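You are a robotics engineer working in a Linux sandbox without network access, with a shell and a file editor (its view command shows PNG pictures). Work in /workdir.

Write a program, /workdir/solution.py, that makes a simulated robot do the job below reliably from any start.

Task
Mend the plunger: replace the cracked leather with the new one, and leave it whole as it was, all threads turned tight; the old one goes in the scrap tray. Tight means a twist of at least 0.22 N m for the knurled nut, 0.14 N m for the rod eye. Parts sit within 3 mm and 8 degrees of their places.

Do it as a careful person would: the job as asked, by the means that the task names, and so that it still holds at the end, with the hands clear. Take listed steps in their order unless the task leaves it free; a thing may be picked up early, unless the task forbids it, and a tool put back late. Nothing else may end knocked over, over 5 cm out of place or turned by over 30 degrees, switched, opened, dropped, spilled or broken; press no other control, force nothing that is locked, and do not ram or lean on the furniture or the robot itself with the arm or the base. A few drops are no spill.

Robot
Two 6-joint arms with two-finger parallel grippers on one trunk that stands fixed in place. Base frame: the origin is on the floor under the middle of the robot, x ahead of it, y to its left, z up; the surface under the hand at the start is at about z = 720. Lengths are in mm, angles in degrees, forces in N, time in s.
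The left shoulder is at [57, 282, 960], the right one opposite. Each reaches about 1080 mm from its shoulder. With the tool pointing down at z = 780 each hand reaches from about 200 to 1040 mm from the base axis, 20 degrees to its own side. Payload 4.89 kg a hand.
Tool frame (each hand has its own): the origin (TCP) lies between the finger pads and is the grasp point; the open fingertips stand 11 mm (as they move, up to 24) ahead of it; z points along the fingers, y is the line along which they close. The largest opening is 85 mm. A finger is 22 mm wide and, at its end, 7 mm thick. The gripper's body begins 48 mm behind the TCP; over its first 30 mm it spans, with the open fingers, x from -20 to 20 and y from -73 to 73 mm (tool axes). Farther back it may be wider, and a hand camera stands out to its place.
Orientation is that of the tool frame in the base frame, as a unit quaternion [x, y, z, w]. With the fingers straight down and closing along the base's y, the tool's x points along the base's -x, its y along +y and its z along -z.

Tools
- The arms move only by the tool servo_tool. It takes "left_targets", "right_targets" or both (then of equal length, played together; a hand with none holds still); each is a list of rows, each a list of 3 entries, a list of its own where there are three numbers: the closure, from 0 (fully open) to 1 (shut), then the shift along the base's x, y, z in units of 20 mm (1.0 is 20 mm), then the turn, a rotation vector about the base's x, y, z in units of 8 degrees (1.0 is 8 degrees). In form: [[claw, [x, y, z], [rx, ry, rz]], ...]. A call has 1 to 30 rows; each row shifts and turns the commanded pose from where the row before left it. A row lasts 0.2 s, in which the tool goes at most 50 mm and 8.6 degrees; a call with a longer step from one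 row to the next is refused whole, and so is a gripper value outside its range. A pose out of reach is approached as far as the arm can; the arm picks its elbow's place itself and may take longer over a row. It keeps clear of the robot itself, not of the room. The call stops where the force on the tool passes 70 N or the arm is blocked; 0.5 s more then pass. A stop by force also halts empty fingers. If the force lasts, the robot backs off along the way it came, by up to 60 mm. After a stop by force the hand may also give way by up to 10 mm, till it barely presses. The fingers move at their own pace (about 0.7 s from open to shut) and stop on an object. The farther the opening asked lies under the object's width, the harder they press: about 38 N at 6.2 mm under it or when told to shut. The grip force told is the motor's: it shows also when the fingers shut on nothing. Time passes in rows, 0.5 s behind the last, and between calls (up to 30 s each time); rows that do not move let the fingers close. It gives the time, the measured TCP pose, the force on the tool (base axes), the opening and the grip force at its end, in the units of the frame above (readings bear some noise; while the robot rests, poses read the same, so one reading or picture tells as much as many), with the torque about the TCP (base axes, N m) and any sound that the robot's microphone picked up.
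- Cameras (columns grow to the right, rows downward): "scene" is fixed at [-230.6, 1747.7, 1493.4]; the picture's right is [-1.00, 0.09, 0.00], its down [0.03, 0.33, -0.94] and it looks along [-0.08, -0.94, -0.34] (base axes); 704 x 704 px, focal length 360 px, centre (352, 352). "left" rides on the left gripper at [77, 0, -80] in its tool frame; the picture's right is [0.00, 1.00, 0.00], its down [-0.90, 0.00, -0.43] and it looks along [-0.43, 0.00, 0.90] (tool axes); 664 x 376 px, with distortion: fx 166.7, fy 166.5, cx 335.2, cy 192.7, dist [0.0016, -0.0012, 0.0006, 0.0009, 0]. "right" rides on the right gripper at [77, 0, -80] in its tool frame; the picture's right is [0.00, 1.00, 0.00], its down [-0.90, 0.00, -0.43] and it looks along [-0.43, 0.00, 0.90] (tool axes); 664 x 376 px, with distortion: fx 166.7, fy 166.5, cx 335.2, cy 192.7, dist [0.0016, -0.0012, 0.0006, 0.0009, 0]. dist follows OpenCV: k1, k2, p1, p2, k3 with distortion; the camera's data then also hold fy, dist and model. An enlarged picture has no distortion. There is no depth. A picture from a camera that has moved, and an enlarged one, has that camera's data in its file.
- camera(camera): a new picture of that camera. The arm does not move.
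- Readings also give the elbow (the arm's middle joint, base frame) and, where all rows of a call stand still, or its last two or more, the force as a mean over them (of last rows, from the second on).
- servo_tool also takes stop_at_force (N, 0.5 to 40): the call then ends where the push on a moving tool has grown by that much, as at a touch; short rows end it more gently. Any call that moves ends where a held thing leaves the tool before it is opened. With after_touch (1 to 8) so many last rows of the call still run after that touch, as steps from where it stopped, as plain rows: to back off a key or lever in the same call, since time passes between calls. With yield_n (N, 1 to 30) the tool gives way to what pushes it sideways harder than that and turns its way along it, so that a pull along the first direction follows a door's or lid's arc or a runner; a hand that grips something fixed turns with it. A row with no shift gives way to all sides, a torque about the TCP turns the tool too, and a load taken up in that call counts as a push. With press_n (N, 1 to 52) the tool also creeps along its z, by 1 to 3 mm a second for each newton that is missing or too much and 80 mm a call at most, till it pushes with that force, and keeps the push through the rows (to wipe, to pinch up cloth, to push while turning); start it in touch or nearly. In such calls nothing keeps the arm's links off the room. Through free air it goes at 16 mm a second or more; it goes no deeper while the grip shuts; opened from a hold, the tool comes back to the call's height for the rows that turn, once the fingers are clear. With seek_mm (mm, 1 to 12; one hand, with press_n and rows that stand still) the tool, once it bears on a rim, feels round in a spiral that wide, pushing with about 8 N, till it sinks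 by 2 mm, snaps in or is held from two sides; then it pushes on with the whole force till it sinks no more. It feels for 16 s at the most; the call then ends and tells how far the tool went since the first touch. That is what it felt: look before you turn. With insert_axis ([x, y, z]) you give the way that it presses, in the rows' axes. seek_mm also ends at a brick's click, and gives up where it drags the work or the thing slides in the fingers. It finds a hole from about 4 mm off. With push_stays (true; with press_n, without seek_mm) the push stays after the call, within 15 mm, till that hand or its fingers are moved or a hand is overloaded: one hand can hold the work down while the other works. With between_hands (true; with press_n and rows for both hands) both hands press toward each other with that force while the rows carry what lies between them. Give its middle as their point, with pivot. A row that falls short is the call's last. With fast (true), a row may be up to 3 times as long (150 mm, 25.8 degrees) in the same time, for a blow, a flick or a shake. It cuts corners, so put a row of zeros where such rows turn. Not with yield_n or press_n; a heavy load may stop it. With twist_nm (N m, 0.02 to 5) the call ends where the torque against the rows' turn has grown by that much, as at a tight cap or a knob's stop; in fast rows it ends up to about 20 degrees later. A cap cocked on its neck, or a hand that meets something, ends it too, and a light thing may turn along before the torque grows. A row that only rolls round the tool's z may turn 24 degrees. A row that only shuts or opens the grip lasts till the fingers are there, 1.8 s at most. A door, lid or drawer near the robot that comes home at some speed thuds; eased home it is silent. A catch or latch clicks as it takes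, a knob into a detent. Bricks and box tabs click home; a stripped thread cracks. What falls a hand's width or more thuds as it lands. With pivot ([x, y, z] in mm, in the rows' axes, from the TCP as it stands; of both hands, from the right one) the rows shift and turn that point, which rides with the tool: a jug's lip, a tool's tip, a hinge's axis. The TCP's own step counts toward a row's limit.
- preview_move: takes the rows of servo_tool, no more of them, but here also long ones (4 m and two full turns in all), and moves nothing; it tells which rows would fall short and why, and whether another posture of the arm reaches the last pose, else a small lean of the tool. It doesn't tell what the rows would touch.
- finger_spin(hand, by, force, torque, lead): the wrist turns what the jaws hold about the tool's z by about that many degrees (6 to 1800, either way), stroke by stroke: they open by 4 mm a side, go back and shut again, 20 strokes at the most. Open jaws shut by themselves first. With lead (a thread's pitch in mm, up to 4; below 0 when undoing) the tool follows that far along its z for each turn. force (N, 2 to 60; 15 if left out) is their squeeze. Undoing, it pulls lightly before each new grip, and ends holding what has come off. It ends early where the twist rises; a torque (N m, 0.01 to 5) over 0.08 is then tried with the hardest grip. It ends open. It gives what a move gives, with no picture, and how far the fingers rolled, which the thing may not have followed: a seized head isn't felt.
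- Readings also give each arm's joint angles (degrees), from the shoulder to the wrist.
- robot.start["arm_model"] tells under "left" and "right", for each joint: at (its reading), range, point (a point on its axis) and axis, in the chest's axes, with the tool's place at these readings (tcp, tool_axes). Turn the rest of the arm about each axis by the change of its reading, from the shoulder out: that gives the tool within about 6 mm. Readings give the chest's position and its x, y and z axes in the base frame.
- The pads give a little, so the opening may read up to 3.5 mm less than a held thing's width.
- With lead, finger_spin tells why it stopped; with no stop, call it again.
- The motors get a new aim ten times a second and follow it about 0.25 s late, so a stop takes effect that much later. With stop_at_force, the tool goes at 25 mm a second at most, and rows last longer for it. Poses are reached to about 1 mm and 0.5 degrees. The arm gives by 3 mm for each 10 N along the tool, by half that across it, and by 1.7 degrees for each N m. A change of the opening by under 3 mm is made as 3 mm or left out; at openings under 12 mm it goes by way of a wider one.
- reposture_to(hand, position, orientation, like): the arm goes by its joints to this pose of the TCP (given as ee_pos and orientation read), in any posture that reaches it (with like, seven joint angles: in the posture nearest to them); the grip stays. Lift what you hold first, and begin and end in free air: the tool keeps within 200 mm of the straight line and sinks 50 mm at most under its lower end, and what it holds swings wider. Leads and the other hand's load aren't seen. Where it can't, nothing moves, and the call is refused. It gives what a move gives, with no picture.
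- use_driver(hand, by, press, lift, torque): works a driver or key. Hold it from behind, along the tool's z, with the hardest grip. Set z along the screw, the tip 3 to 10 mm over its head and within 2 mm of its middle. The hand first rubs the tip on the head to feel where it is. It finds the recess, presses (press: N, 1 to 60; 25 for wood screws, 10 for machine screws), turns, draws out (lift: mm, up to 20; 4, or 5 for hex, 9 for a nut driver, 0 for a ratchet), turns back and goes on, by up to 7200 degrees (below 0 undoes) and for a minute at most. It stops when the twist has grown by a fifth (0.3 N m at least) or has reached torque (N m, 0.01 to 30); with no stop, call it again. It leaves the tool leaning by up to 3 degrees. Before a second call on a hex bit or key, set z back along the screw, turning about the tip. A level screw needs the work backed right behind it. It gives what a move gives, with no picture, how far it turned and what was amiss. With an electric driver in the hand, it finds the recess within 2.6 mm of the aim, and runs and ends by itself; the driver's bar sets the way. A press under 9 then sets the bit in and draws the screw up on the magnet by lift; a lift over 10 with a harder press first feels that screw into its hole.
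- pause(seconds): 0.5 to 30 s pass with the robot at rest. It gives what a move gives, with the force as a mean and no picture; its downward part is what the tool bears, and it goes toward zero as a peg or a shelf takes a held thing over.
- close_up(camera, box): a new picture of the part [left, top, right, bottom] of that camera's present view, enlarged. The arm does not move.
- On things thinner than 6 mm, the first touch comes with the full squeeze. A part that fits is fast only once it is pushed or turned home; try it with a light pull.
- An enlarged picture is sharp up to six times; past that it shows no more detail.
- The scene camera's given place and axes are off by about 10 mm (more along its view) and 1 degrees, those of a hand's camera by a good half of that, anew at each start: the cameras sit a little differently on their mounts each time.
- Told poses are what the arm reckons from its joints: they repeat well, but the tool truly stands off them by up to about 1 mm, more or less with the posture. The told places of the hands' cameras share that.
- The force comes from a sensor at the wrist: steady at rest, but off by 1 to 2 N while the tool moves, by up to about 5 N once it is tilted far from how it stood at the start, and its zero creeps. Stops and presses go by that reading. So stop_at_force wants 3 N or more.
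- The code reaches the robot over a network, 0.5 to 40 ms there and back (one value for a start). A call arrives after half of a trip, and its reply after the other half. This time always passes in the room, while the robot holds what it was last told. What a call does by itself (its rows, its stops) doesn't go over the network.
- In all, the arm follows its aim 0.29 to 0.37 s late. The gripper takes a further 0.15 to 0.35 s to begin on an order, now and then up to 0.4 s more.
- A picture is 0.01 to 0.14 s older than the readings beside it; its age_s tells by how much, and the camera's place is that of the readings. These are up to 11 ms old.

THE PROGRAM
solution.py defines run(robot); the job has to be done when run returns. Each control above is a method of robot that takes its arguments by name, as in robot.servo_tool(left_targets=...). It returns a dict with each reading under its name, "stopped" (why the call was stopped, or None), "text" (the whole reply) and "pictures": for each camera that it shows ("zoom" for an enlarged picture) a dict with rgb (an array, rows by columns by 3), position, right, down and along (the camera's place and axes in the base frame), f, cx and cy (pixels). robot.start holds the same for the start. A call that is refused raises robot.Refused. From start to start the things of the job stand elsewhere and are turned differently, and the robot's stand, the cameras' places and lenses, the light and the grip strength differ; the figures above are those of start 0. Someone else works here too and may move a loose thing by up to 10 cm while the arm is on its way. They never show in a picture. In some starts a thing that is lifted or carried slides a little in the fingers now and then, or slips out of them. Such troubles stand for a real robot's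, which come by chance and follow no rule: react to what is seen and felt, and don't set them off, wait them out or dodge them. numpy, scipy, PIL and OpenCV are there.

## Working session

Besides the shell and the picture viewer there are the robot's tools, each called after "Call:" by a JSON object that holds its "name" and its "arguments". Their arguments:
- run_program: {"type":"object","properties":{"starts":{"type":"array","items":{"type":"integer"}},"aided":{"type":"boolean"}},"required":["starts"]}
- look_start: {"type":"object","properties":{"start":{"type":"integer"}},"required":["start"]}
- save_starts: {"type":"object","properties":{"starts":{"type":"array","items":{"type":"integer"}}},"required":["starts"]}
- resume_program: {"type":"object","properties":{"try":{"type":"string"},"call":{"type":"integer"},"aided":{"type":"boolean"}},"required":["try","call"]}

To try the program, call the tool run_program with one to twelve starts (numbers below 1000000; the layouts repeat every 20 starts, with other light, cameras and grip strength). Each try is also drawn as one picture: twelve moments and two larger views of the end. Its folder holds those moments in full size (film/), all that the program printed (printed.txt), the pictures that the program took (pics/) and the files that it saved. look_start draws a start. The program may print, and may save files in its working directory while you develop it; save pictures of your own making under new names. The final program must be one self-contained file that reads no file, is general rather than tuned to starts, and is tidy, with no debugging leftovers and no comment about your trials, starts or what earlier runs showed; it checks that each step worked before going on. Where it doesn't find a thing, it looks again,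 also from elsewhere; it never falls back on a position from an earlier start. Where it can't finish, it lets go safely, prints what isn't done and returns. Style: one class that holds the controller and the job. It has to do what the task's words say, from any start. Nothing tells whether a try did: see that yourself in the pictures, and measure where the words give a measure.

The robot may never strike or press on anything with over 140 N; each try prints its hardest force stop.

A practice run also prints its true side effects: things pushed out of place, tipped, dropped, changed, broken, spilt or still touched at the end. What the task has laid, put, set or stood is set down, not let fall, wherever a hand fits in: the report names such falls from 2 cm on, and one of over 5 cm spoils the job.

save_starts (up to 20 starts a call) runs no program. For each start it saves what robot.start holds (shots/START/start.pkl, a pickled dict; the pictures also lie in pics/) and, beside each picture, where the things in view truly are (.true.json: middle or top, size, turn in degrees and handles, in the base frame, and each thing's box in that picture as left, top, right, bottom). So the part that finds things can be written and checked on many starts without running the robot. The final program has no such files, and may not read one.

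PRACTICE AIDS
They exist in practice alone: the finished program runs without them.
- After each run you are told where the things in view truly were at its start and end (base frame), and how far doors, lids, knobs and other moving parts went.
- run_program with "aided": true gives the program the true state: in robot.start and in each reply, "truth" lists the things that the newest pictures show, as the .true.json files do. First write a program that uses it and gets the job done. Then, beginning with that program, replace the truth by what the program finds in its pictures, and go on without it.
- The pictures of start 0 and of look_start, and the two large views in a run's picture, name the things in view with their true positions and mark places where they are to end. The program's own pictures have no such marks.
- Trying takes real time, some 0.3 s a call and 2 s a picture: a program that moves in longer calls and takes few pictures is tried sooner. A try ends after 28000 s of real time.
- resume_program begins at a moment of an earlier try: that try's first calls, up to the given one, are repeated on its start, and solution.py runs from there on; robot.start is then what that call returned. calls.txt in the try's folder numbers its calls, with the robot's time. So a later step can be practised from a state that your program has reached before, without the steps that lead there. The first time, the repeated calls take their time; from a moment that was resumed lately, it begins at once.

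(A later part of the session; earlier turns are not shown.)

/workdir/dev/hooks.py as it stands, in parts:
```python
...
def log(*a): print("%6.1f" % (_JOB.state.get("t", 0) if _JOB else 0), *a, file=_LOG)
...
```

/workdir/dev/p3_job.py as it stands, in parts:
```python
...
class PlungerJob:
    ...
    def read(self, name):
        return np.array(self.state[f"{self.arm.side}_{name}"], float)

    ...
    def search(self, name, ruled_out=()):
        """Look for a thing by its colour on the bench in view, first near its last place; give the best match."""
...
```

```bash
cd /workdir && cat > dev/t18.py <<'EOF'
"""Thread starts: press force, heights, and the turn at which it got tight."""
import glob,re,sys
for pat in sys.argv[1:]:
  for f in sorted(glob.glob('runs/%s*/log.txt'%pat)):
    L=open(f).read().splitlines()
    def P(l): return eval(re.search(r'-> (\[[^]]*\])',l)[1]), eval(re.search(r'F (\[[^]]*\])',l)[1])
    for i,l in enumerate(L):
        if 'start_thread>roll' in l:
            a,b,c=P(L[i-2]),P(L[i-1]),P(l)
            tot=0; prev=None
            for m in L[i:]:
                if 'RELEASED' in m or 'TROUBLE' in m: break
                if '->' in m: last=P(m)[0][3]
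                if 'tighten>roll' in m: end=last
            name=m.split()[2:4]
            if name[0]!='rod': continue
            print(f[5:-8], name[1], 'z', a[0][2], b[0][2], c[0][2], 'Fz', a[1][2], b[1][2], c[1][2], 'side', b[1][:2], c[1][:2], 'start', a[0][3], 'end', round((end-a[0][3]+90)%180-90,1))
EOF
python3 dev/t18.py 013 014 020 024
```

```text
013_start0 eye z 918.2 918.2 917.8 Fz -2.2 4.0 4.1 side [2.7, -0.7] [0.1, -0.8] start 91.6 end -2.5
013_start18 eye z 918.8 918.7 918.4 Fz -1.3 2.7 4.3 side [-0.3, -3.0] [-4.3, 0.2] start 88.9 end -2.6
013_start7 eye z 918.2 918.2 918.0 Fz -0.3 4.1 3.5 side [-4.9, 1.3] [-4.9, -0.6] start 90.6 end -2.4
014_start12 eye z 918.1 918.2 917.8 Fz -3.6 -0.2 -0.9 side [-3.2, 1.5] [-2.8, 2.3] start 89.5 end -17.9
014_start13 eye z 917.9 917.9 917.6 Fz -2.8 2.5 0.1 side [-2.8, 2.4] [0.7, 2.8] start 87.2 end -1.6
014_start14 eye z 917.8 917.8 917.3 Fz -2.3 3.2 2.9 side [-1.1, -0.5] [-0.5, 0.3] start 88.9 end -2.2
014_start5 eye z 918.4 917.9 917.2 Fz -1.9 -0.8 -0.2 side [-0.8, 0.7] [0.3, 1.0] start 90.3 end -16.6
014_start6 eye z 922.7 922.7 922.3 Fz 0.2 3.7 4.5 side [-0.9, -0.7] [-3.5, -1.3] start 90.0 end -2.9
014_start8 eye z 918.2 918.2 917.8 Fz -2.6 2.6 2.3 side [2.1, 0.3] [-2.1, -1.0] start 89.9 end -2.2
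014_start9 eye z 918.7 918.7 918.1 Fz -0.1 4.1 3.9 side [-4.1, -1.7] [-1.2, -1.0] start 90.3 end -2.4
020_start140 eye z 918.4 918.4 918.0 Fz 0.7 4.6 4.3 side [-0.8, 0.1] [0.1, -0.1] start 90.8 end -2.2
020_start147 eye z 918.6 918.6 918.4 Fz -2.7 3.8 3.9 side [-1.4, -3.2] [-3.2, -1.4] start 90.2 end -2.3
020_start150 eye z 917.7 917.7 917.3 Fz -0.5 3.6 3.5 side [-0.2, -0.1] [-0.8, 2.0] start 91.0 end -2.3
020_start155 eye z 924.3 924.3 923.9 Fz 0.0 3.6 3.6 side [-1.6, 2.0] [-1.4, 2.3] start 91.8 end -1.6
020_start156 eye z 917.9 917.9 917.8 Fz 0.9 4.9 5.6 side [-0.6, -0.1] [0.1, -0.3] start 89.0 end -2.3
020_start157 eye z 918.1 918.1 917.7 Fz -2.2 3.7 3.5 side [-0.4, -0.7] [-0.9, -0.5] start 89.5 end -2.5
020_start158 eye z 920.7 918.9 918.4 Fz -1.0 1.4 0.6 side [0.9, -0.2] [4.4, 0.8] start 88.1 end -16.8
020_start159 eye z 918.1 918.1 917.6 Fz -2.3 3.9 3.9 side [-1.0, 3.5] [-0.2, -1.6] start 90.5 end -2.8
024_start201 eye z 917.2 917.2 916.8 Fz -2.1 3.9 2.2 side [2.1, -2.8] [-0.6, -2.7] start 88.1 end -2.3
024_start202 eye z 918.5 918.5 918.3 Fz 0.3 4.2 4.4 side [-0.5, 0.2] [-1.4, -1.0] start 90.4 end -1.9
024_start203 eye z 918.2 918.2 917.8 Fz 0.1 4.3 4.2 side [0.3, -0.9] [0.5, -0.8] start 90.4 end -2.3
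024_start204 eye z 918.1 918.1 917.7 Fz 0.6 5.0 3.8 side [-0.5, -3.0] [-0.8, -3.3] start 90.6 end -1.7
024_start205 eye z 918.0 918.0 917.6 Fz 0.2 4.2 4.1 side [-1.0, -0.4] [-1.2, -0.5] start 89.4 end -2.7
024_start206 eye z 919.1 919.1 918.8 Fz -2.7 0.5 2.2 side [3.0, -0.5] [0.7, 0.0] start 90.2 end -16.7
024_start208 eye z 918.3 918.3 917.9 Fz 0.5 4.0 3.6 side [-0.6, -0.5] [-0.7, -0.6] start 90.9 end -2.4
024_start209 eye z 918.8 918.8 918.4 Fz 0.2 4.0 4.1 side [-1.0, -0.7] [-1.5, 2.3] start 89.9 end -2.3
024_start211 eye z 918.9 918.9 918.5 Fz -0.1 4.6 4.4 side [-4.1, -1.4] [-1.4, -3.1] start 89.8 end -1.7
024_start214 eye z 918.6 918.6 918.2 Fz -2.3 1.7 0.5 side [-3.0, 1.6] [-4.6, 0.7] start 89.4 end -2.2
024_start217 eye z 917.9 917.9 917.6 Fz -2.7 3.2 3.6 side [-0.3, -3.3] [-2.5, -1.2] start 89.7 end -2.5
024_start219 eye z 918.6 918.6 918.2 Fz 0.0 4.4 4.5 side [-3.0, 2.0] [0.0, -0.8] start 89.8 end -2.2
```

```bash
cd /workdir && for s in 024_start203 024_start205 024_start219 024_start214; do echo == $s; grep -n -B7 -A12 'TROUBLE' runs/$s/log.txt | cut -c1-210; done
```

```text
== 024_start203
26-  57.4     travel>glide r 12 [84.5, -0.2, 20.6, 14.7, 14.8, -89.8] -> [750.7, 69.6, 957.9, -89.8, -0.2] F [-0.3, -0.1, -0.2] M [0.0, -0.06, 0.0] op 25.9 0.2 
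27-  57.4   guess plunger stand #26 n 1 score [0.5] colour 0.83 at [760.8, 79.1, 720.0] OK cpu 0.1
28-  57.4   guess plunger stand #27 n 18 score [0.69, 0.51, 0.5] colour 0.83 at [752.9, 74.9, 720.0] OK cpu 2.2
29-  60.6     take>glide r 1 [2.2, 5.3, -7.9, 0.2, -0.2, -0.1] -> [752.5, 74.4, 950.1, -89.8, -0.2] F [-0.2, -0.1, 0.1] M [0.03, -0.03, 0.0] op 25.9 0.1 
30-  63.7     take>sink r 12 [0.0, 0.0, -42.4, 0.0, 0.0, 0.0] -> [752.3, 74.9, 907.3, -89.8, -0.2] F [0.0, -0.3, -0.1] M [0.04, 0.01, 0.01] op 25.9 0.1 
31-  65.2     grip>open_to r 1 [0.0, 0.0, 0.0, 0.0, 0.0, 0.0] -> [750.6, 74.9, 907.4, -89.8, -0.2] F [-5.6, -1.2, 0.2] M [-0.03, 0.02, -0.03] op 11.9 42.8 
32-  66.9     grip>open_to r 1 [0.0, 0.0, 0.0, 0.0, 0.0, 0.0] -> [750.5, 74.9, 907.3, -89.8, -0.2] F [-0.1, 0.3, -0.2] M [-0.04, -0.02, -0.01] op 48.9 0.1 
33:  66.9 TROUBLE the fingers missed the rod eye []
34-  67.8     let_go>open_to r 1 [0.0, 0.0, 0.0, 0.0, 0.0, 0.0] -> [750.6, 74.8, 907.4, -89.8, -0.2] F [-0.1, 0.0, -0.4] M [0.0, -0.02, -0.01] op 48.9 0.1 
35-  69.5     let_go>rise r 5 [0.0, 0.0, 21.6, 0.0, 0.0, 0.0] -> [752.1, 75.2, 929.1, -89.8, -0.2] F [-0.3, 0.2, -0.4] M [-0.02, -0.06, -0.02] op 48.9 0.1 
36-  72.7     travel>glide r 12 [-52.7, 0.1, 106.6, 2.0, 1.9, 89.8] -> [699.5, 74.9, 1035.7, -0.0, 3.3] F [0.0, 0.4, 0.7] M [-0.05, -0.02, -0.02] op 85.3 0.0 
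37-  76.3     travel>glide r 14 [66.0, -35.9, -87.1, 5.8, -4.1, 110.0] -> [765.9, 38.5, 949.6, 109.9, -5.1] F [0.1, 0.4, 0.4] M [-0.07, 0.0, -0.01] op 85.3 0.1 
38-  82.8     travel>glide r 28 [-19.4, 17.3, 22.4, 0.0, 12.2, -219.9] -> [746.3, 55.1, 971.5, -110.1, 20.1] F [0.7, -1.0, -1.2] M [0.22, 0.06, 0.02] op 85.3 0.0 
39-  83.9     travel>glide r 1 [0.0, 0.0, 25.4, -0.1, -0.2, 0.0] -> [746.1, 55.5, 997.1, -110.1, 20.0] F [0.2, -1.0, -1.7] M [0.22, -0.02, -0.01] op 85.3 0.0 
40-  87.6     travel>glide r 15 [-78.1, 19.8, -0.2, -30.0, -20.6, 110.1] -> [667.4, 74.8, 997.4, 0.0, -23.2] F [0.8, -1.6, -2.5] M [0.21, -0.02, 0.08] op 85.3 0.1 
41-  88.7     travel>glide r 2 [0.6, 0.5, -60.5, 0.5, 0.2, -0.0] -> [668.9, 75.7, 937.0, 0.0, -23.1] F [-0.1, -1.9, -1.5] M [0.26, -0.11, 0.09] op 85.3 0.0 
42-  88.7   fit calibrate plunger stand 0.74 moved [-2.3, -5.5, 1.0] at [750.6, 69.3, 721.0] [3.3333, 0.8747, -6.4995, -0.0022, 0.0008, 0.005]
43-  88.7   fit calibrate plunger stand 0.74 moved [-0.0, -0.0, 0.0] at [750.6, 69.3, 721.0] [3.3775, 0.8551, -6.4276, -0.0023, 0.0006, 0.0054]
44-  88.7   fit calibrate plunger stand 0.74 moved [0.1, 0.1, 0.0] at [750.8, 69.4, 720.0] [3.0756, -0.1785, -6.001, -0.0047, 0.0018, 0.0048]
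45-  92.7     travel>glide r 1 [-3.0, -5.8, -0.1, -0.1, 0.1, -0.0] -> [665.4, 69.6, 936.5, 0.1, -22.6] F [0.2, -1.3, -2.8] M [0.18, -0.11, 0.06] op 85.3 0.0 
== 024_start205
148- 279.3     regrip>roll r 15 [0.0, 0.0, 0.0, 0.0, 0.0, -336.1] -> [700.4, -119.6, 844.1, -154.3, 0.1] F [0.4, 0.4, -0.1] M [-0.05, 0.1, 0.01] op 49.8 0.0 
149- 280.1     regrip>glide r 1 [0.2, 0.5, 0.6, -0.1, 0.1, 0.5] -> [700.6, -119.6, 845.1, -153.7, 0.0] F [0.2, -0.1, -0.5] M [0.01, 0.04, 0.0] op 49.8 0.1 
150- 281.6     grip>open_to r 1 [0.0, 0.0, 0.0, 0.0, 0.0, 0.0] -> [700.5, -119.4, 845.1, -153.8, 0.1] F [0.2, 0.5, 0.2] M [0.04, 0.07, 0.0] op 33.8 36.9 
151- 285.2     unscrew>roll r 15 [0.0, 0.0, 1.9, 0.0, 0.0, 336.0] -> [700.5, -119.2, 846.0, 182.5, 0.2] F [0.3, 0.2, 0.6] M [0.0, 0.01, 0.0] op 33.4 37.1 H at [700.7, -119.3, 821.0] yaw None 
152- 286.7     unscrew>comes_free r 4 [0.0, 0.0, 4.0, 0.0, 0.0, 0.0] -> [700.6, -119.1, 849.8, 182.4, 0.2] F [0.2, 0.2, -0.6] M [0.0, 0.03, -0.01] op 33.4 36.7 H at [700.8, -119.2, 824.8] yaw None 
153- 289.8     lift>rise r 12 [0.0, 0.0, 59.3, 0.0, 0.0, 0.0] -> [700.6, -119.3, 908.7, 182.4, 0.2] F [0.0, 0.1, -0.6] M [-0.01, 0.0, 0.0] op 33.4 36.9 H at [700.8, -119.4, 883.7] yaw None 
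154- 291.1     travel>glide r 1 [0.0, 0.0, 22.4, 0.3, 0.0, -0.0] -> [700.3, -119.3, 931.4, 182.4, 0.1] F [0.4, 0.3, 0.1] M [-0.06, 0.06, -0.01] op 0.0 28.7 H at [700.5, -119.2, 906.4] yaw None stopped in row 1 
155: 291.1 TROUBLE the knurled nut slipped out of the fingers []
156- 292.6     let_go>open_to r 1 [0.0, 0.0, 0.0, 0.0, 0.0, 0.0] -> [700.3, -119.3, 931.3, 182.4, 0.1] F [0.4, 0.3, 0.2] M [-0.07, 0.05, -0.01] op 42.2 0.1 
157- 296.3     travel>glide r 1 [0.0, 0.0, 30.0, -0.2, -0.0, -0.0] -> [699.7, -119.4, 961.0, 182.4, 0.2] F [-0.1, 0.1, -0.1] M [0.01, 0.01, -0.01] op 85.1 0.0 
158- 301.6     travel>glide r 23 [-84.4, 0.3, 0.3, 14.4, 0.3, -182.4] -> [615.1, -119.7, 961.5, -0.1, -23.4] F [-0.4, -0.1, -0.3] M [0.03, -0.13, 0.01] op 85.1 0.1 
159- 302.4     travel>glide r 1 [0.2, 0.6, -25.0, -0.1, 0.4, 0.1] -> [615.0, -118.8, 936.6, -0.1, -23.0] F [-0.1, -0.1, 0.0] M [0.02, -0.06, 0.03] op 85.1 0.0 
160- 302.4   guess plunger stand #32 n 1 score [0.64] colour 0.96 at [700.0, -118.6, 720.0] OK cpu 0.1
161- 302.4   guess knurled nut #33 n 6 score [0.82, 0.82, 0.4] colour 0.99 at [700.5, -118.8, 821.1] OK cpu 0.3
162- 302.4 PLAN knurled nut bench ('right', [0.04, -128.83, 0.0, 0.0]) cpu 0.1
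163- 307.3     travel>glide r 17 [85.6, -0.3, -17.6, 16.6, 8.0, -128.7] -> [700.7, -118.9, 919.5, -128.7, 0.1] F [-0.2, 0.2, 0.3] M [-0.02, -0.03, 0.01] op 49.0 0.0 
164- 307.3   guess plunger stand #34 n 1 score [0.69] colour 0.98 at [699.9, -119.1, 720.0] OK cpu 0.1
165- 308.3     take>glide r 1 [-0.1, -0.2, -8.5, -0.0, 0.1, -0.2] -> [699.9, -118.8, 910.8, -128.7, 0.1] F [0.2, 0.1, 0.9] M [-0.02, 0.03, 0.01] op 49.0 0.2 
166- 309.2     glide>glide r 1 [0.7, -0.3, 0.2, -0.0, 0.1, -0.2] -> [700.8, -119.0, 911.0, -128.7, 0.1] F [-0.1, -0.1, 0.5] M [-0.02, -0.02, 0.01] op 49.0 0.0 
167- 313.0     take>sink r 16 [0.0, 0.0, -65.3, 0.0, 0.0, 0.0] -> [700.9, -119.5, 845.4, -128.7, 0.1] F [0.1, 0.0, 0.4] M [0.02, 0.02, 0.01] op 49.0 0.1 
--
253- 457.9     travel>glide r 5 [39.4, 160.2, -130.8, -0.1, -12.0, 0.1] -> [654.9, 40.9, 805.1, -0.2, -34.9] F [-0.2, 0.2, -0.1] M [-0.03, 0.0, -0.03] op 60.0 0.1 
254- 457.9   guess follower ring #53 n 1 score [0.69] colour 0.42 at [661.0, 40.9, 720.0] OK cpu 0.1
255- 458.8     take>glide r 1 [-0.3, 0.0, -7.1, 0.2, -0.1, 0.2] -> [654.9, 40.6, 798.6, -0.0, -35.0] F [0.2, -0.1, -0.2] M [0.02, 0.02, -0.01] op 60.0 0.0 
256- 459.7     glide>glide r 1 [-0.3, 0.3, -0.6, 0.1, 0.0, 0.1] -> [654.7, 42.0, 797.5, -0.2, -34.9] F [0.3, 0.0, -0.4] M [0.0, 0.01, -0.02] op 60.0 0.1 
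257- 462.5     take>sink r 11 [0.0, 0.0, -36.4, 0.0, 0.0, 0.0] -> [654.7, 41.3, 761.7, -0.2, -34.9] F [0.5, 0.3, -0.2] M [-0.04, 0.09, -0.03] op 60.0 0.1 
258- 464.4     grip>open_to r 1 [0.0, 0.0, 0.0, 0.0, 0.0, 0.0] -> [654.7, 41.4, 761.7, -0.0, -34.9] F [-0.4, -0.2, 0.2] M [0.04, -0.06, 0.0] op 0.0 29.5 
259- 466.0     grip>open_to r 1 [0.0, 0.0, 0.0, 0.0, 0.0, 0.0] -> [654.7, 41.4, 761.7, -0.0, -34.9] F [-0.3, -0.2, -0.3] M [0.04, -0.07, 0.0] op 60.4 0.0 
260: 466.0 TROUBLE the fingers missed the follower ring []
261- 466.9     let_go>open_to r 1 [0.0, 0.0, 0.0, 0.0, 0.0, 0.0] -> [654.7, 41.4, 761.7, -0.0, -34.9] F [-0.3, -0.4, -0.3] M [0.05, -0.09, 0.01] op 60.4 0.0 
262- 469.7     let_go>rise r 11 [0.0, 0.0, 54.3, 0.0, 0.0, 0.0] -> [654.7, 41.5, 815.3, 0.1, -35.0] F [-0.3, 0.0, -0.7] M [-0.01, -0.11, -0.05] op 60.4 0.0 
263- 469.7   guess follower ring #54 n 1 score [0.17] colour 0.11 at [664.4, 30.4, 720.0] REJECTED cpu 0.1
264- 471.5     travel>glide r 4 [-42.3, -0.5, 55.3, 0.1, 30.0, -0.1] -> [612.2, 40.5, 870.5, 0.0, -5.0] F [0.3, 0.1, 0.1] M [-0.03, 0.08, 0.0] op 85.1 0.0 
265- 471.5   guess follower ring #55 n 1 score [0.16] colour 0.09 at [651.4, 35.3, 720.0] REJECTED cpu 0.1
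266- 471.5   guess follower ring #56 n 9 score [0.69, 0.54, 0.5] colour 0.53 at [736.8, -22.8, 720.0] OK cpu 0.8
267- 475.6     travel>glide r 12 [124.5, -24.8, -2.2, -0.3, 0.1, -90.0] -> [737.2, 15.3, 868.0, -90.3, -4.9] F [0.8, 0.4, 0.0] M [-0.08, 0.15, 0.0] op 85.1 0.1 
268- 475.6   guess follower ring #57 n 10 score [0.65, 0.65, 0.56] colour 0.29 at [736.4, -22.5, 720.0] OK cpu 1.0
269- 475.6 PLAN follower ring rod ('right', [0.27, -90.02, -35.0, -35.0]) cpu 1.2
270- 479.5     travel>glide r 4 [-0.8, -31.5, -62.0, -30.1, -0.2, 0.3] -> [736.2, -15.5, 807.0, -89.7, -35.0] F [1.8, 1.1, 0.4] M [-0.17, 0.33, -0.09] op 60.4 0.1 
271- 479.5   guess follower ring #58 n 1 score [0.75] colour 0.12 at [736.1, -21.7, 720.0] OK cpu 0.1
272- 480.6     take>glide r 1 [-0.1, 0.2, -9.0, -0.0, 0.2, -0.3] -> [736.1, -16.0, 797.1, -90.0, -35.2] F [2.1, 0.4, 0.1] M [-0.07, 0.36, -0.12] op 60.4 0.1 
== 024_start219
75- 151.8 PLAN valve weight bench ('right', [0.6, -0.03, 0.0, 0.0]) cpu 1.0
76- 154.6     travel>glide r 3 [85.7, 0.7, -18.7, 0.0, 23.2, 0.2] -> [651.2, -120.1, 919.2, -0.0, 0.1] F [-0.1, 0.7, 0.5] M [-0.09, -0.03, -0.02] op 46.1 0.2 
77- 154.6   guess plunger stand #26 n 1 score [0.75] colour 0.92 at [650.7, -120.3, 720.0] OK cpu 0.1
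78- 155.6     take>glide r 1 [0.1, 0.1, -8.2, -0.0, -0.1, -0.0] -> [651.0, -119.4, 910.5, -0.0, -0.1] F [-0.1, 0.6, 0.5] M [-0.07, -0.01, -0.02] op 46.1 0.1 
79- 158.8     take>sink r 13 [0.0, 0.0, -50.6, 0.0, 0.0, 0.0] -> [651.6, -119.5, 859.9, -0.0, -0.1] F [-0.3, 0.4, 0.2] M [-0.06, -0.04, -0.01] op 46.1 0.1 
80- 160.7     grip>open_to r 1 [0.0, 0.0, 0.0, 0.0, 0.0, 0.0] -> [651.6, -119.5, 860.0, -0.0, -0.1] F [-0.1, -0.5, -0.1] M [0.02, 0.01, 0.0] op 32.0 31.9 
81- 162.3     lift>rise r 10 [0.0, 0.0, 49.0, 0.0, 0.0, 0.0] -> [651.2, -120.3, 879.2, -0.0, -0.1] F [0.3, 0.0, -1.9] M [-0.06, 0.07, 0.0] op 10.1 32.0 H at [650.9, -120.3, 854.2] yaw None stopped in row 6 (rig
82: 162.3 TROUBLE the valve weight slipped out of the fingers []
83- 163.8     let_go>open_to r 1 [0.0, 0.0, 0.0, 0.0, 0.0, 0.0] -> [651.2, -120.3, 879.2, -0.0, -0.1] F [0.5, 0.2, 0.1] M [-0.01, 0.08, -0.01] op 41.6 0.1 
84- 166.4     let_go>rise r 10 [0.0, 0.0, 49.8, 0.0, 0.0, 0.0] -> [651.0, -120.3, 929.5, -0.0, -0.1] F [0.2, 0.2, -0.1] M [-0.02, 0.01, 0.0] op 41.6 0.0 
85- 168.0     travel>glide r 1 [0.0, 0.0, 30.0, -0.0, -0.0, -0.0] -> [650.7, -120.1, 959.2, -0.0, -0.3] F [0.2, -0.2, 0.4] M [0.04, 0.03, 0.0] op 84.8 0.2 
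86- 170.1     travel>glide r 3 [-84.8, -0.2, 0.3, -0.0, -22.7, 0.0] -> [567.1, -119.4, 959.6, -0.0, -22.6] F [2.1, -0.6, 0.5] M [0.08, 0.32, 0.04] op 84.8 0.0 
87- 171.8     travel>glide r 1 [-1.2, -0.9, -23.0, 0.0, -0.4, 0.0] -> [565.5, -121.4, 936.5, -0.0, -23.1] F [2.6, -0.3, 0.5] M [0.02, 0.39, 0.03] op 84.8 0.1 
88- 171.8   guess plunger stand #27 n 1 score [0.65] colour 0.96 at [651.2, -120.1, 720.0] OK cpu 0.1
89- 171.8   guess valve weight #28 n 4 score [0.85, 0.84, 0.38] colour 0.93 at [651.2, -119.5, 835.3] OK cpu 0.2
90- 171.8 PLAN valve weight bench ('right', [0.62, 29.98, 0.0, 0.0]) cpu 1.3
91- 175.2     travel>glide r 5 [85.8, 1.4, -17.5, -5.9, 22.1, 30.0] -> [651.3, -119.5, 919.0, 30.2, 0.1] F [0.2, 0.3, 0.4] M [-0.04, 0.01, 0.02] op 46.1 0.0 
92- 175.2   guess plunger stand #29 n 1 score [0.61] colour 0.88 at [650.8, -120.6, 720.0] OK cpu 0.1
93- 176.2     take>glide r 1 [-0.0, -0.5, -8.0, 0.1, -0.1, -0.2] -> [651.8, -120.4, 911.1, 29.5, -0.3] F [0.8, 0.4, 0.0] M [-0.04, 0.11, 0.0] op 46.1 0.1 
94- 179.7     take>sink r 14 [0.0, 0.0, -51.2, 0.0, 0.0, 0.0] -> [651.7, -120.4, 859.7, 29.5, -0.3] F [0.9, -0.1, 0.3] M [0.03, 0.13, 0.01] op 46.1 0.1 
--
166- 310.0     regrip>roll r 15 [0.0, 0.0, 0.0, 0.0, 0.0, -336.2] -> [651.1, -119.8, 843.8, -152.7, -0.2] F [-0.1, 0.2, 0.1] M [-0.01, -0.04, 0.02] op 49.1 0.1 
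167- 310.9     regrip>glide r 1 [0.2, -0.2, 0.9, 0.1, -0.2, -0.0] -> [652.1, -119.8, 844.9, -152.6, 0.2] F [0.0, 0.2, 0.1] M [-0.02, -0.02, 0.0] op 49.1 0.1 
168- 312.7     grip>open_to r 1 [0.0, 0.0, 0.0, 0.0, 0.0, 0.0] -> [651.8, -119.3, 845.0, -152.6, 0.3] F [-0.9, 2.0, 0.2] M [0.1, 0.04, 0.0] op 33.1 32.3 
169- 316.4     unscrew>roll r 15 [0.0, 0.0, 1.9, 0.0, 0.0, 335.9] -> [652.1, -119.7, 846.0, 183.3, 0.1] F [-0.2, -0.6, 0.1] M [0.06, -0.02, 0.0] op 33.1 32.2 H at [651.2, -119.9, 821.1] yaw None 
170- 317.9     unscrew>comes_free r 4 [0.0, 0.0, 4.0, 0.0, 0.0, 0.0] -> [652.0, -119.7, 849.8, 183.2, 0.1] F [0.1, -0.6, -0.4] M [0.08, 0.03, 0.0] op 33.1 31.6 H at [651.1, -119.8, 824.9] yaw None 
171- 320.9     lift>rise r 12 [0.0, 0.0, 59.2, 0.0, 0.0, 0.0] -> [651.5, -119.8, 909.3, 183.2, 0.1] F [-0.4, -0.4, -1.1] M [0.05, -0.05, 0.0] op 33.1 31.8 H at [650.6, -119.9, 884.4] yaw None 
172- 322.4     travel>glide r 1 [0.0, 0.0, 21.6, 0.2, 0.0, 0.0] -> [651.5, -120.3, 930.8, 183.2, 0.2] F [0.1, 0.3, 0.0] M [-0.05, 0.03, 0.01] op 0.0 25.6 H at [650.7, -120.2, 905.9] yaw None stopped in row 1 (r
173: 322.4 TROUBLE the knurled nut slipped out of the fingers []
174- 323.8     let_go>open_to r 1 [0.0, 0.0, 0.0, 0.0, 0.0, 0.0] -> [651.5, -120.3, 930.8, 183.2, 0.2] F [0.0, 0.0, 0.0] M [0.01, 0.01, 0.0] op 41.9 0.1 
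175- 327.2     travel>glide r 1 [0.0, 0.0, 30.0, -0.2, -0.0, -0.0] -> [650.6, -120.1, 960.9, 183.2, 0.2] F [0.2, -0.5, 0.4] M [0.06, 0.04, 0.01] op 85.1 0.1 
176- 332.6     travel>glide r 24 [-84.7, -0.2, -0.1, 14.8, 0.4, -183.2] -> [567.2, -120.0, 961.6, -0.0, -23.3] F [2.2, -0.4, 1.0] M [0.04, 0.37, 0.02] op 85.1 0.0 
177- 333.5     travel>glide r 1 [-1.3, -0.3, -25.0, 0.1, 0.3, 0.0] -> [566.0, -121.0, 936.2, 0.1, -22.8] F [1.8, -0.7, 1.1] M [0.08, 0.32, 0.05] op 85.1 0.1 
178- 333.5   guess plunger stand #38 n 1 score [0.65] colour 0.98 at [651.4, -120.1, 720.0] OK cpu 0.1
179- 333.5   guess knurled nut #39 n 6 score [0.83, 0.82, 0.81] colour 0.99 at [651.3, -120.0, 821.4] OK cpu 0.3
180- 333.5 PLAN knurled nut bench ('right', [0.04, -129.21, 0.0, 0.0]) cpu 0.1
181- 338.2     travel>glide r 17 [85.3, 1.0, -17.2, 16.7, 7.9, -129.3] -> [650.8, -118.4, 918.9, -129.6, 0.2] F [-0.2, -0.5, 0.3] M [0.06, -0.03, -0.01] op 49.1 0.1 
182- 338.2   guess plunger stand #40 n 1 score [0.63] colour 0.97 at [650.9, -119.6, 720.0] OK cpu 0.1
183- 339.3     take>glide r 1 [0.5, -1.6, -7.9, -0.1, 0.2, 0.4] -> [651.5, -120.5, 910.7, -129.0, -0.1] F [-0.5, -0.4, 0.6] M [0.05, -0.06, 0.02] op 49.1 0.0 
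184- 343.1     take>sink r 16 [0.0, 0.0, -64.7, 0.0, 0.0, 0.0] -> [652.0, -120.3, 846.5, -129.0, -0.2] F [-0.3, -0.5, 0.7] M [0.06, -0.04, 0.01] op 49.1 0.2 
185- 344.9     grip>open_to r 1 [0.0, 0.0, 0.0, 0.0, 0.0, 0.0] -> [651.1, -119.8, 846.5, -129.0, -0.0] F [0.6, 3.0, 0.0] M [0.01, 0.04, 0.0] op 34.4 31.5 
--
267- 488.1     travel>glide r 5 [-81.6, -2.3, 17.3, 3.0, 11.5, 30.4] -> [566.2, -120.5, 937.4, 0.2, -23.5] F [0.6, -0.2, -2.6] M [-0.09, -0.07, 0.07] op 85.1 0.1 
268- 488.1   guess plunger stand #56 n 1 score [0.69] colour 0.99 at [651.4, -120.1, 720.0] OK cpu 0.1
269- 488.1   guess new leather #57 n 9 score [0.69, 0.69, 0.44] colour 0.97 at [651.2, -120.0, 775.5] OK cpu 0.5
270- 488.1   guess follower ring #58 n 1 score [0.7] colour 0.87 at [610.4, 41.0, 720.0] OK cpu 0.0
271- 488.1 PLAN follower ring rod ('right', [0.27, -0.05, 35.0, 35.0]) cpu 1.0
272- 492.4     travel>glide r 8 [50.5, 161.5, -131.4, -0.3, 58.5, -0.2] -> [616.8, 41.4, 805.4, -0.1, 35.2] F [-3.7, 0.3, -3.6] M [-0.14, -0.56, 0.06] op 60.5 0.0 
273- 492.4   guess follower ring #59 n 1 score [0.14] colour 0.05 at [610.4, 41.0, 720.0] REJECTED cpu 0.1
274: 492.4 TROUBLE the follower ring is not where it was seen []
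275- 493.3     let_go>open_to r 1 [0.0, 0.0, 0.0, 0.0, 0.0, 0.0] -> [616.7, 41.3, 805.8, -0.1, 35.0] F [-4.0, 0.1, -3.3] M [-0.11, -0.62, 0.03] op 60.5 0.1 
276- 494.6     let_go>rise r 3 [0.0, 0.0, 10.2, 0.0, 0.0, 0.0] -> [616.7, 41.3, 816.6, -0.1, 35.0] F [-3.9, 0.8, -3.7] M [-0.19, -0.56, 0.07] op 60.5 0.1 
277- 494.6   guess follower ring #60 n 1 score [0.12] colour 0.06 at [601.3, 31.8, 720.0] REJECTED cpu 0.1
278- 496.6     travel>glide r 6 [-55.0, -0.6, 54.1, -0.0, -40.0, 0.1] -> [560.9, 40.2, 870.9, 0.1, -4.6] F [-1.2, 0.5, -2.5] M [-0.15, -0.3, 0.05] op 85.1 0.1 
279- 496.6   guess follower ring #61 n 1 score [0.14] colour 0.06 at [610.9, 47.8, 720.0] REJECTED cpu 0.1
280- 496.6   guess follower ring #62 n 9 score [0.68, 0.46, 0.4] colour 0.98 at [613.3, 101.4, 720.0] OK cpu 0.7
281- 500.7     travel>glide r 12 [52.0, 99.7, -2.4, -0.0, -0.3, -90.0] -> [612.4, 140.2, 868.3, -89.9, -4.9] F [-2.5, 0.4, -1.8] M [-0.13, -0.51, 0.04] op 85.1 0.0 
282- 500.7   guess follower ring #63 n 10 score [0.7, 0.7, 0.33] colour 0.36 at [613.3, 101.3, 720.0] OK cpu 0.8
283- 500.7 PLAN follower ring rod ('right', [0.27, -90.34, -35.0, -35.0]) cpu 1.0
284- 504.2     travel>glide r 4 [0.9, -32.6, -62.3, -30.1, -0.0, -0.4] -> [612.8, 108.2, 805.3, -90.0, -35.2] F [-2.8, -0.2, -0.4] M [0.14, -0.51, 0.12] op 60.5 0.0 
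285- 504.2   guess follower ring #64 n 1 score [0.72] colour 0.20 at [613.2, 101.4, 720.0] OK cpu 0.1
286- 505.2     take>glide r 1 [0.4, -0.5, -7.3, 0.2, 0.2, -0.4] -> [614.4, 106.8, 798.0, -90.6, -34.6] F [-3.1, -0.1, -0.3] M [0.12, -0.53, 0.16] op 60.5 0.1 
== 024_start214
159- 298.0     regrip>open_to r 1 [0.0, 0.0, 0.0, 0.0, 0.0, 0.0] -> [749.9, 69.8, 844.2, 194.5, 0.1] F [-0.3, 0.4, -0.5] M [-0.06, -0.03, -0.03] op 49.6 0.0 
160- 301.6     regrip>roll r 15 [0.0, 0.0, 0.0, 0.0, 0.0, -336.3] -> [749.9, 69.3, 843.7, -142.1, -0.0] F [-0.8, 0.5, -0.4] M [-0.07, -0.12, 0.0] op 49.6 0.0 
161- 302.5     regrip>glide r 1 [0.1, -0.3, 1.0, -0.2, -0.2, 0.3] -> [750.0, 69.4, 845.3, -141.5, 0.2] F [-0.7, 1.0, -0.7] M [-0.15, -0.09, -0.01] op 49.6 0.0 
162- 304.3     grip>open_to r 1 [0.0, 0.0, 0.0, 0.0, 0.0, 0.0] -> [749.7, 69.8, 845.5, -141.5, 0.1] F [-1.3, 1.4, -0.0] M [0.16, 0.06, 0.01] op 34.4 39.6 
163- 308.0     unscrew>roll r 15 [0.0, 0.0, 1.9, 0.0, 0.0, 335.9] -> [749.5, 69.2, 846.4, 194.7, 0.2] F [-0.1, 2.8, 0.2] M [0.2, 0.08, 0.01] op 34.4 39.6 H at [749.3, 69.1, 821.0] yaw None 
164- 309.4     unscrew>comes_free r 4 [0.0, 0.0, 4.0, 0.0, 0.0, 0.0] -> [749.6, 69.4, 850.2, 194.4, 0.2] F [0.4, -0.9, -0.7] M [0.12, 0.04, 0.0] op 34.4 39.6 H at [749.4, 69.3, 824.8] yaw None 
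165- 311.5     lift>rise r 12 [0.0, 0.0, 59.2, 0.0, 0.0, 0.0] -> [749.5, 70.1, 879.3, 194.4, 0.2] F [0.2, -0.6, -0.3] M [0.15, 0.07, -0.02] op 10.0 40.0 H at [749.3, 70.0, 853.9] yaw None stopped in row 8 (righ
166: 311.5 TROUBLE the knurled nut slipped out of the fingers []
167- 312.9     let_go>open_to r 1 [0.0, 0.0, 0.0, 0.0, 0.0, 0.0] -> [749.5, 70.1, 879.3, 194.4, 0.2] F [0.3, -0.7, -0.3] M [0.1, 0.04, 0.0] op 42.4 0.1 
168- 315.6     let_go>rise r 10 [0.0, 0.0, 49.7, 0.0, 0.0, 0.0] -> [749.5, 69.7, 929.2, 194.4, 0.2] F [0.2, -1.2, -0.3] M [0.19, 0.04, -0.01] op 42.4 0.0 
169- 321.2     travel>glide r 25 [-84.2, 0.6, 7.6, 13.7, 1.7, -194.4] -> [664.7, 69.6, 936.7, 0.1, -23.2] F [-0.1, -0.9, 0.7] M [0.12, 0.03, 0.03] op 85.2 0.0 
170- 321.2   guess plunger stand #42 n 1 score [0.67] colour 0.95 at [750.7, 69.3, 720.0] OK cpu 0.1
171- 321.2   guess knurled nut #43 n 6 score [0.85, 0.84, 0.84] colour 0.98 at [750.0, 69.1, 821.6] OK cpu 0.2
172- 321.2 PLAN knurled nut bench ('right', [0.03, -129.14, 0.0, 0.0]) cpu 0.1
173- 326.0     travel>glide r 17 [85.3, -0.6, -17.7, 16.8, 8.0, -129.3] -> [749.5, 69.5, 920.1, -129.3, 0.1] F [-0.6, -0.7, 0.6] M [0.1, -0.08, 0.01] op 49.2 0.0 
174- 326.0   guess plunger stand #44 n 1 score [0.62] colour 0.74 at [750.0, 69.4, 720.0] OK cpu 0.1
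175- 327.8     take>glide r 1 [0.5, -0.5, -9.1, -0.2, -0.1, 0.2] -> [749.7, 69.4, 911.1, -128.8, 0.1] F [0.1, -1.0, 0.8] M [0.14, 0.0, 0.01] op 49.2 0.1 
176- 332.5     take>sink r 16 [0.0, 0.0, -64.9, 0.0, 0.0, 0.0] -> [749.7, 68.9, 846.8, -128.8, 0.1] F [0.1, -0.9, 1.1] M [0.13, 0.02, 0.02] op 49.2 0.1 
177- 334.0     grip>open_to r 1 [0.0, 0.0, 0.0, 0.0, 0.0, 0.0] -> [749.4, 69.1, 846.8, -128.8, 0.1] F [-3.0, 1.8, -0.1] M [-0.02, 0.02, -0.01] op 34.4 39.5 
178- 338.2     unscrew>roll r 14 [0.0, 0.0, 1.8, 0.0, 0.0, 323.1] -> [750.2, 70.2, 847.5, 193.4, 0.1] F [0.6, 2.6, -0.7] M [0.07, -0.01, -0.55] op 34.0 39.0 H at [750.5, 70.3, 822.3] yaw None 
--
397- 697.5     travel>glide r 3 [-54.4, -1.8, -119.9, 0.3, 23.1, 0.1] -> [610.5, 67.8, 816.5, -0.0, 0.1] F [0.1, 0.4, -0.7] M [-0.04, 0.02, 0.01] op 25.9 0.0 
398- 697.5   guess rod eye #83 n 1 score [0.78] colour 0.44 at [610.4, 67.8, 720.0] OK cpu 0.1
399- 698.5     take>glide r 1 [-0.1, 0.0, -8.5, -0.3, -0.1, 0.2] -> [610.5, 68.2, 808.5, 0.0, -0.0] F [-0.4, 0.8, 0.2] M [-0.11, -0.08, 0.02] op 25.9 0.0 
400- 701.5     take>sink r 12 [0.0, 0.0, -41.5, 0.0, 0.0, 0.0] -> [610.5, 68.2, 766.7, 0.0, 0.1] F [0.0, 0.5, -0.1] M [-0.05, 0.0, -0.01] op 25.9 0.0 
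401- 702.8     grip>open_to r 1 [0.0, 0.0, 0.0, 0.0, 0.0, 0.0] -> [610.4, 68.2, 766.7, 0.5, 0.1] F [0.0, -0.1, -0.1] M [-0.02, 0.0, 0.01] op 12.0 39.8 
402- 704.0     lift>rise r 3 [0.0, 0.0, 12.0, 0.0, 0.0, 0.0] -> [610.3, 67.9, 778.3, 0.5, 0.1] F [-0.5, 0.2, -2.1] M [-0.03, -0.06, -0.01] op 12.0 39.9 H at [610.3, 67.9, 731.6] yaw None 
403- 705.5     travel>glide r 4 [0.0, 0.0, 90.0, 0.1, 0.0, -0.0] -> [610.2, 68.0, 868.1, 0.5, 0.0] F [-0.1, -0.1, -0.8] M [0.0, 0.0, -0.03] op 0.0 32.5 H at [610.3, 68.0, 821.4] yaw None stopped in row 4 (right
404: 705.5 TROUBLE the rod eye slipped out of the fingers []
405- 707.1     let_go>open_to r 1 [0.0, 0.0, 0.0, 0.0, 0.0, 0.0] -> [610.3, 68.0, 867.9, 0.5, 0.1] F [-0.1, -0.3, -1.1] M [0.02, 0.01, -0.02] op 42.4 0.0 
406- 708.9     travel>glide r 2 [-48.0, 1.4, 2.7, 0.1, -5.1, -0.5] -> [562.0, 69.3, 870.8, -0.1, -5.0] F [0.1, -0.7, -0.4] M [0.08, 0.03, 0.02] op 85.2 0.0 
407- 708.9   guess rod eye #84 n 48 score [0.87, 0.86, 0.86] colour 0.82 at [611.0, 67.4, 720.0] OK cpu 4.3
408- 716.4     travel>glide r 12 [47.6, -39.7, 8.1, -0.0, 0.0, 90.0] -> [610.3, 29.7, 879.7, 90.0, -5.1] F [-0.2, 0.1, -0.8] M [-0.04, -0.03, 0.02] op 85.2 0.1 
409- 716.4   guess rod eye #85 n 49 score [0.78, 0.77, 0.76] colour 0.94 at [610.9, 67.6, 720.0] OK cpu 6.1
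410- 716.4 PLAN rod eye rod ('right', [0.11, 178.22, 0.0, 0.0]) cpu 0.1
411- 725.8     travel>glide r 12 [0.6, 37.9, -63.7, -3.3, -3.1, 88.2] -> [610.1, 68.2, 815.7, 178.2, -0.2] F [0.1, -0.2, -0.6] M [0.01, 0.0, 0.0] op 25.9 0.1 
412- 725.8   guess rod eye #86 n 1 score [0.78] colour 0.94 at [610.9, 67.8, 720.0] OK cpu 0.1
413- 726.8     take>glide r 1 [0.8, -0.4, -7.7, 0.1, -0.2, 0.1] -> [611.4, 68.1, 807.9, 178.1, 0.3] F [-0.3, -0.6, -0.2] M [0.05, -0.05, 0.01] op 25.9 0.1 
414- 729.6     take>sink r 11 [0.0, 0.0, -40.9, 0.0, 0.0, 0.0] -> [610.8, 67.5, 767.4, 178.1, 0.3] F [0.2, 0.2, -0.5] M [-0.06, 0.03, 0.03] op 25.9 0.0 
415- 731.1     grip>open_to r 1 [0.0, 0.0, 0.0, 0.0, 0.0, 0.0] -> [610.8, 67.6, 767.4, 178.1, 0.3] F [-0.1, 0.3, 0.1] M [0.05, -0.01, 0.0] op 12.0 39.8 
416- 732.3     lift>rise r 3 [0.0, 0.0, 12.0, 0.0, 0.0, 0.0] -> [610.8, 67.2, 779.3, 178.1, 0.3] F [-0.7, -0.3, -1.9] M [0.04, -0.11, -0.06] op 12.0 39.6 H at [610.9, 67.2, 731.9] yaw None 
```

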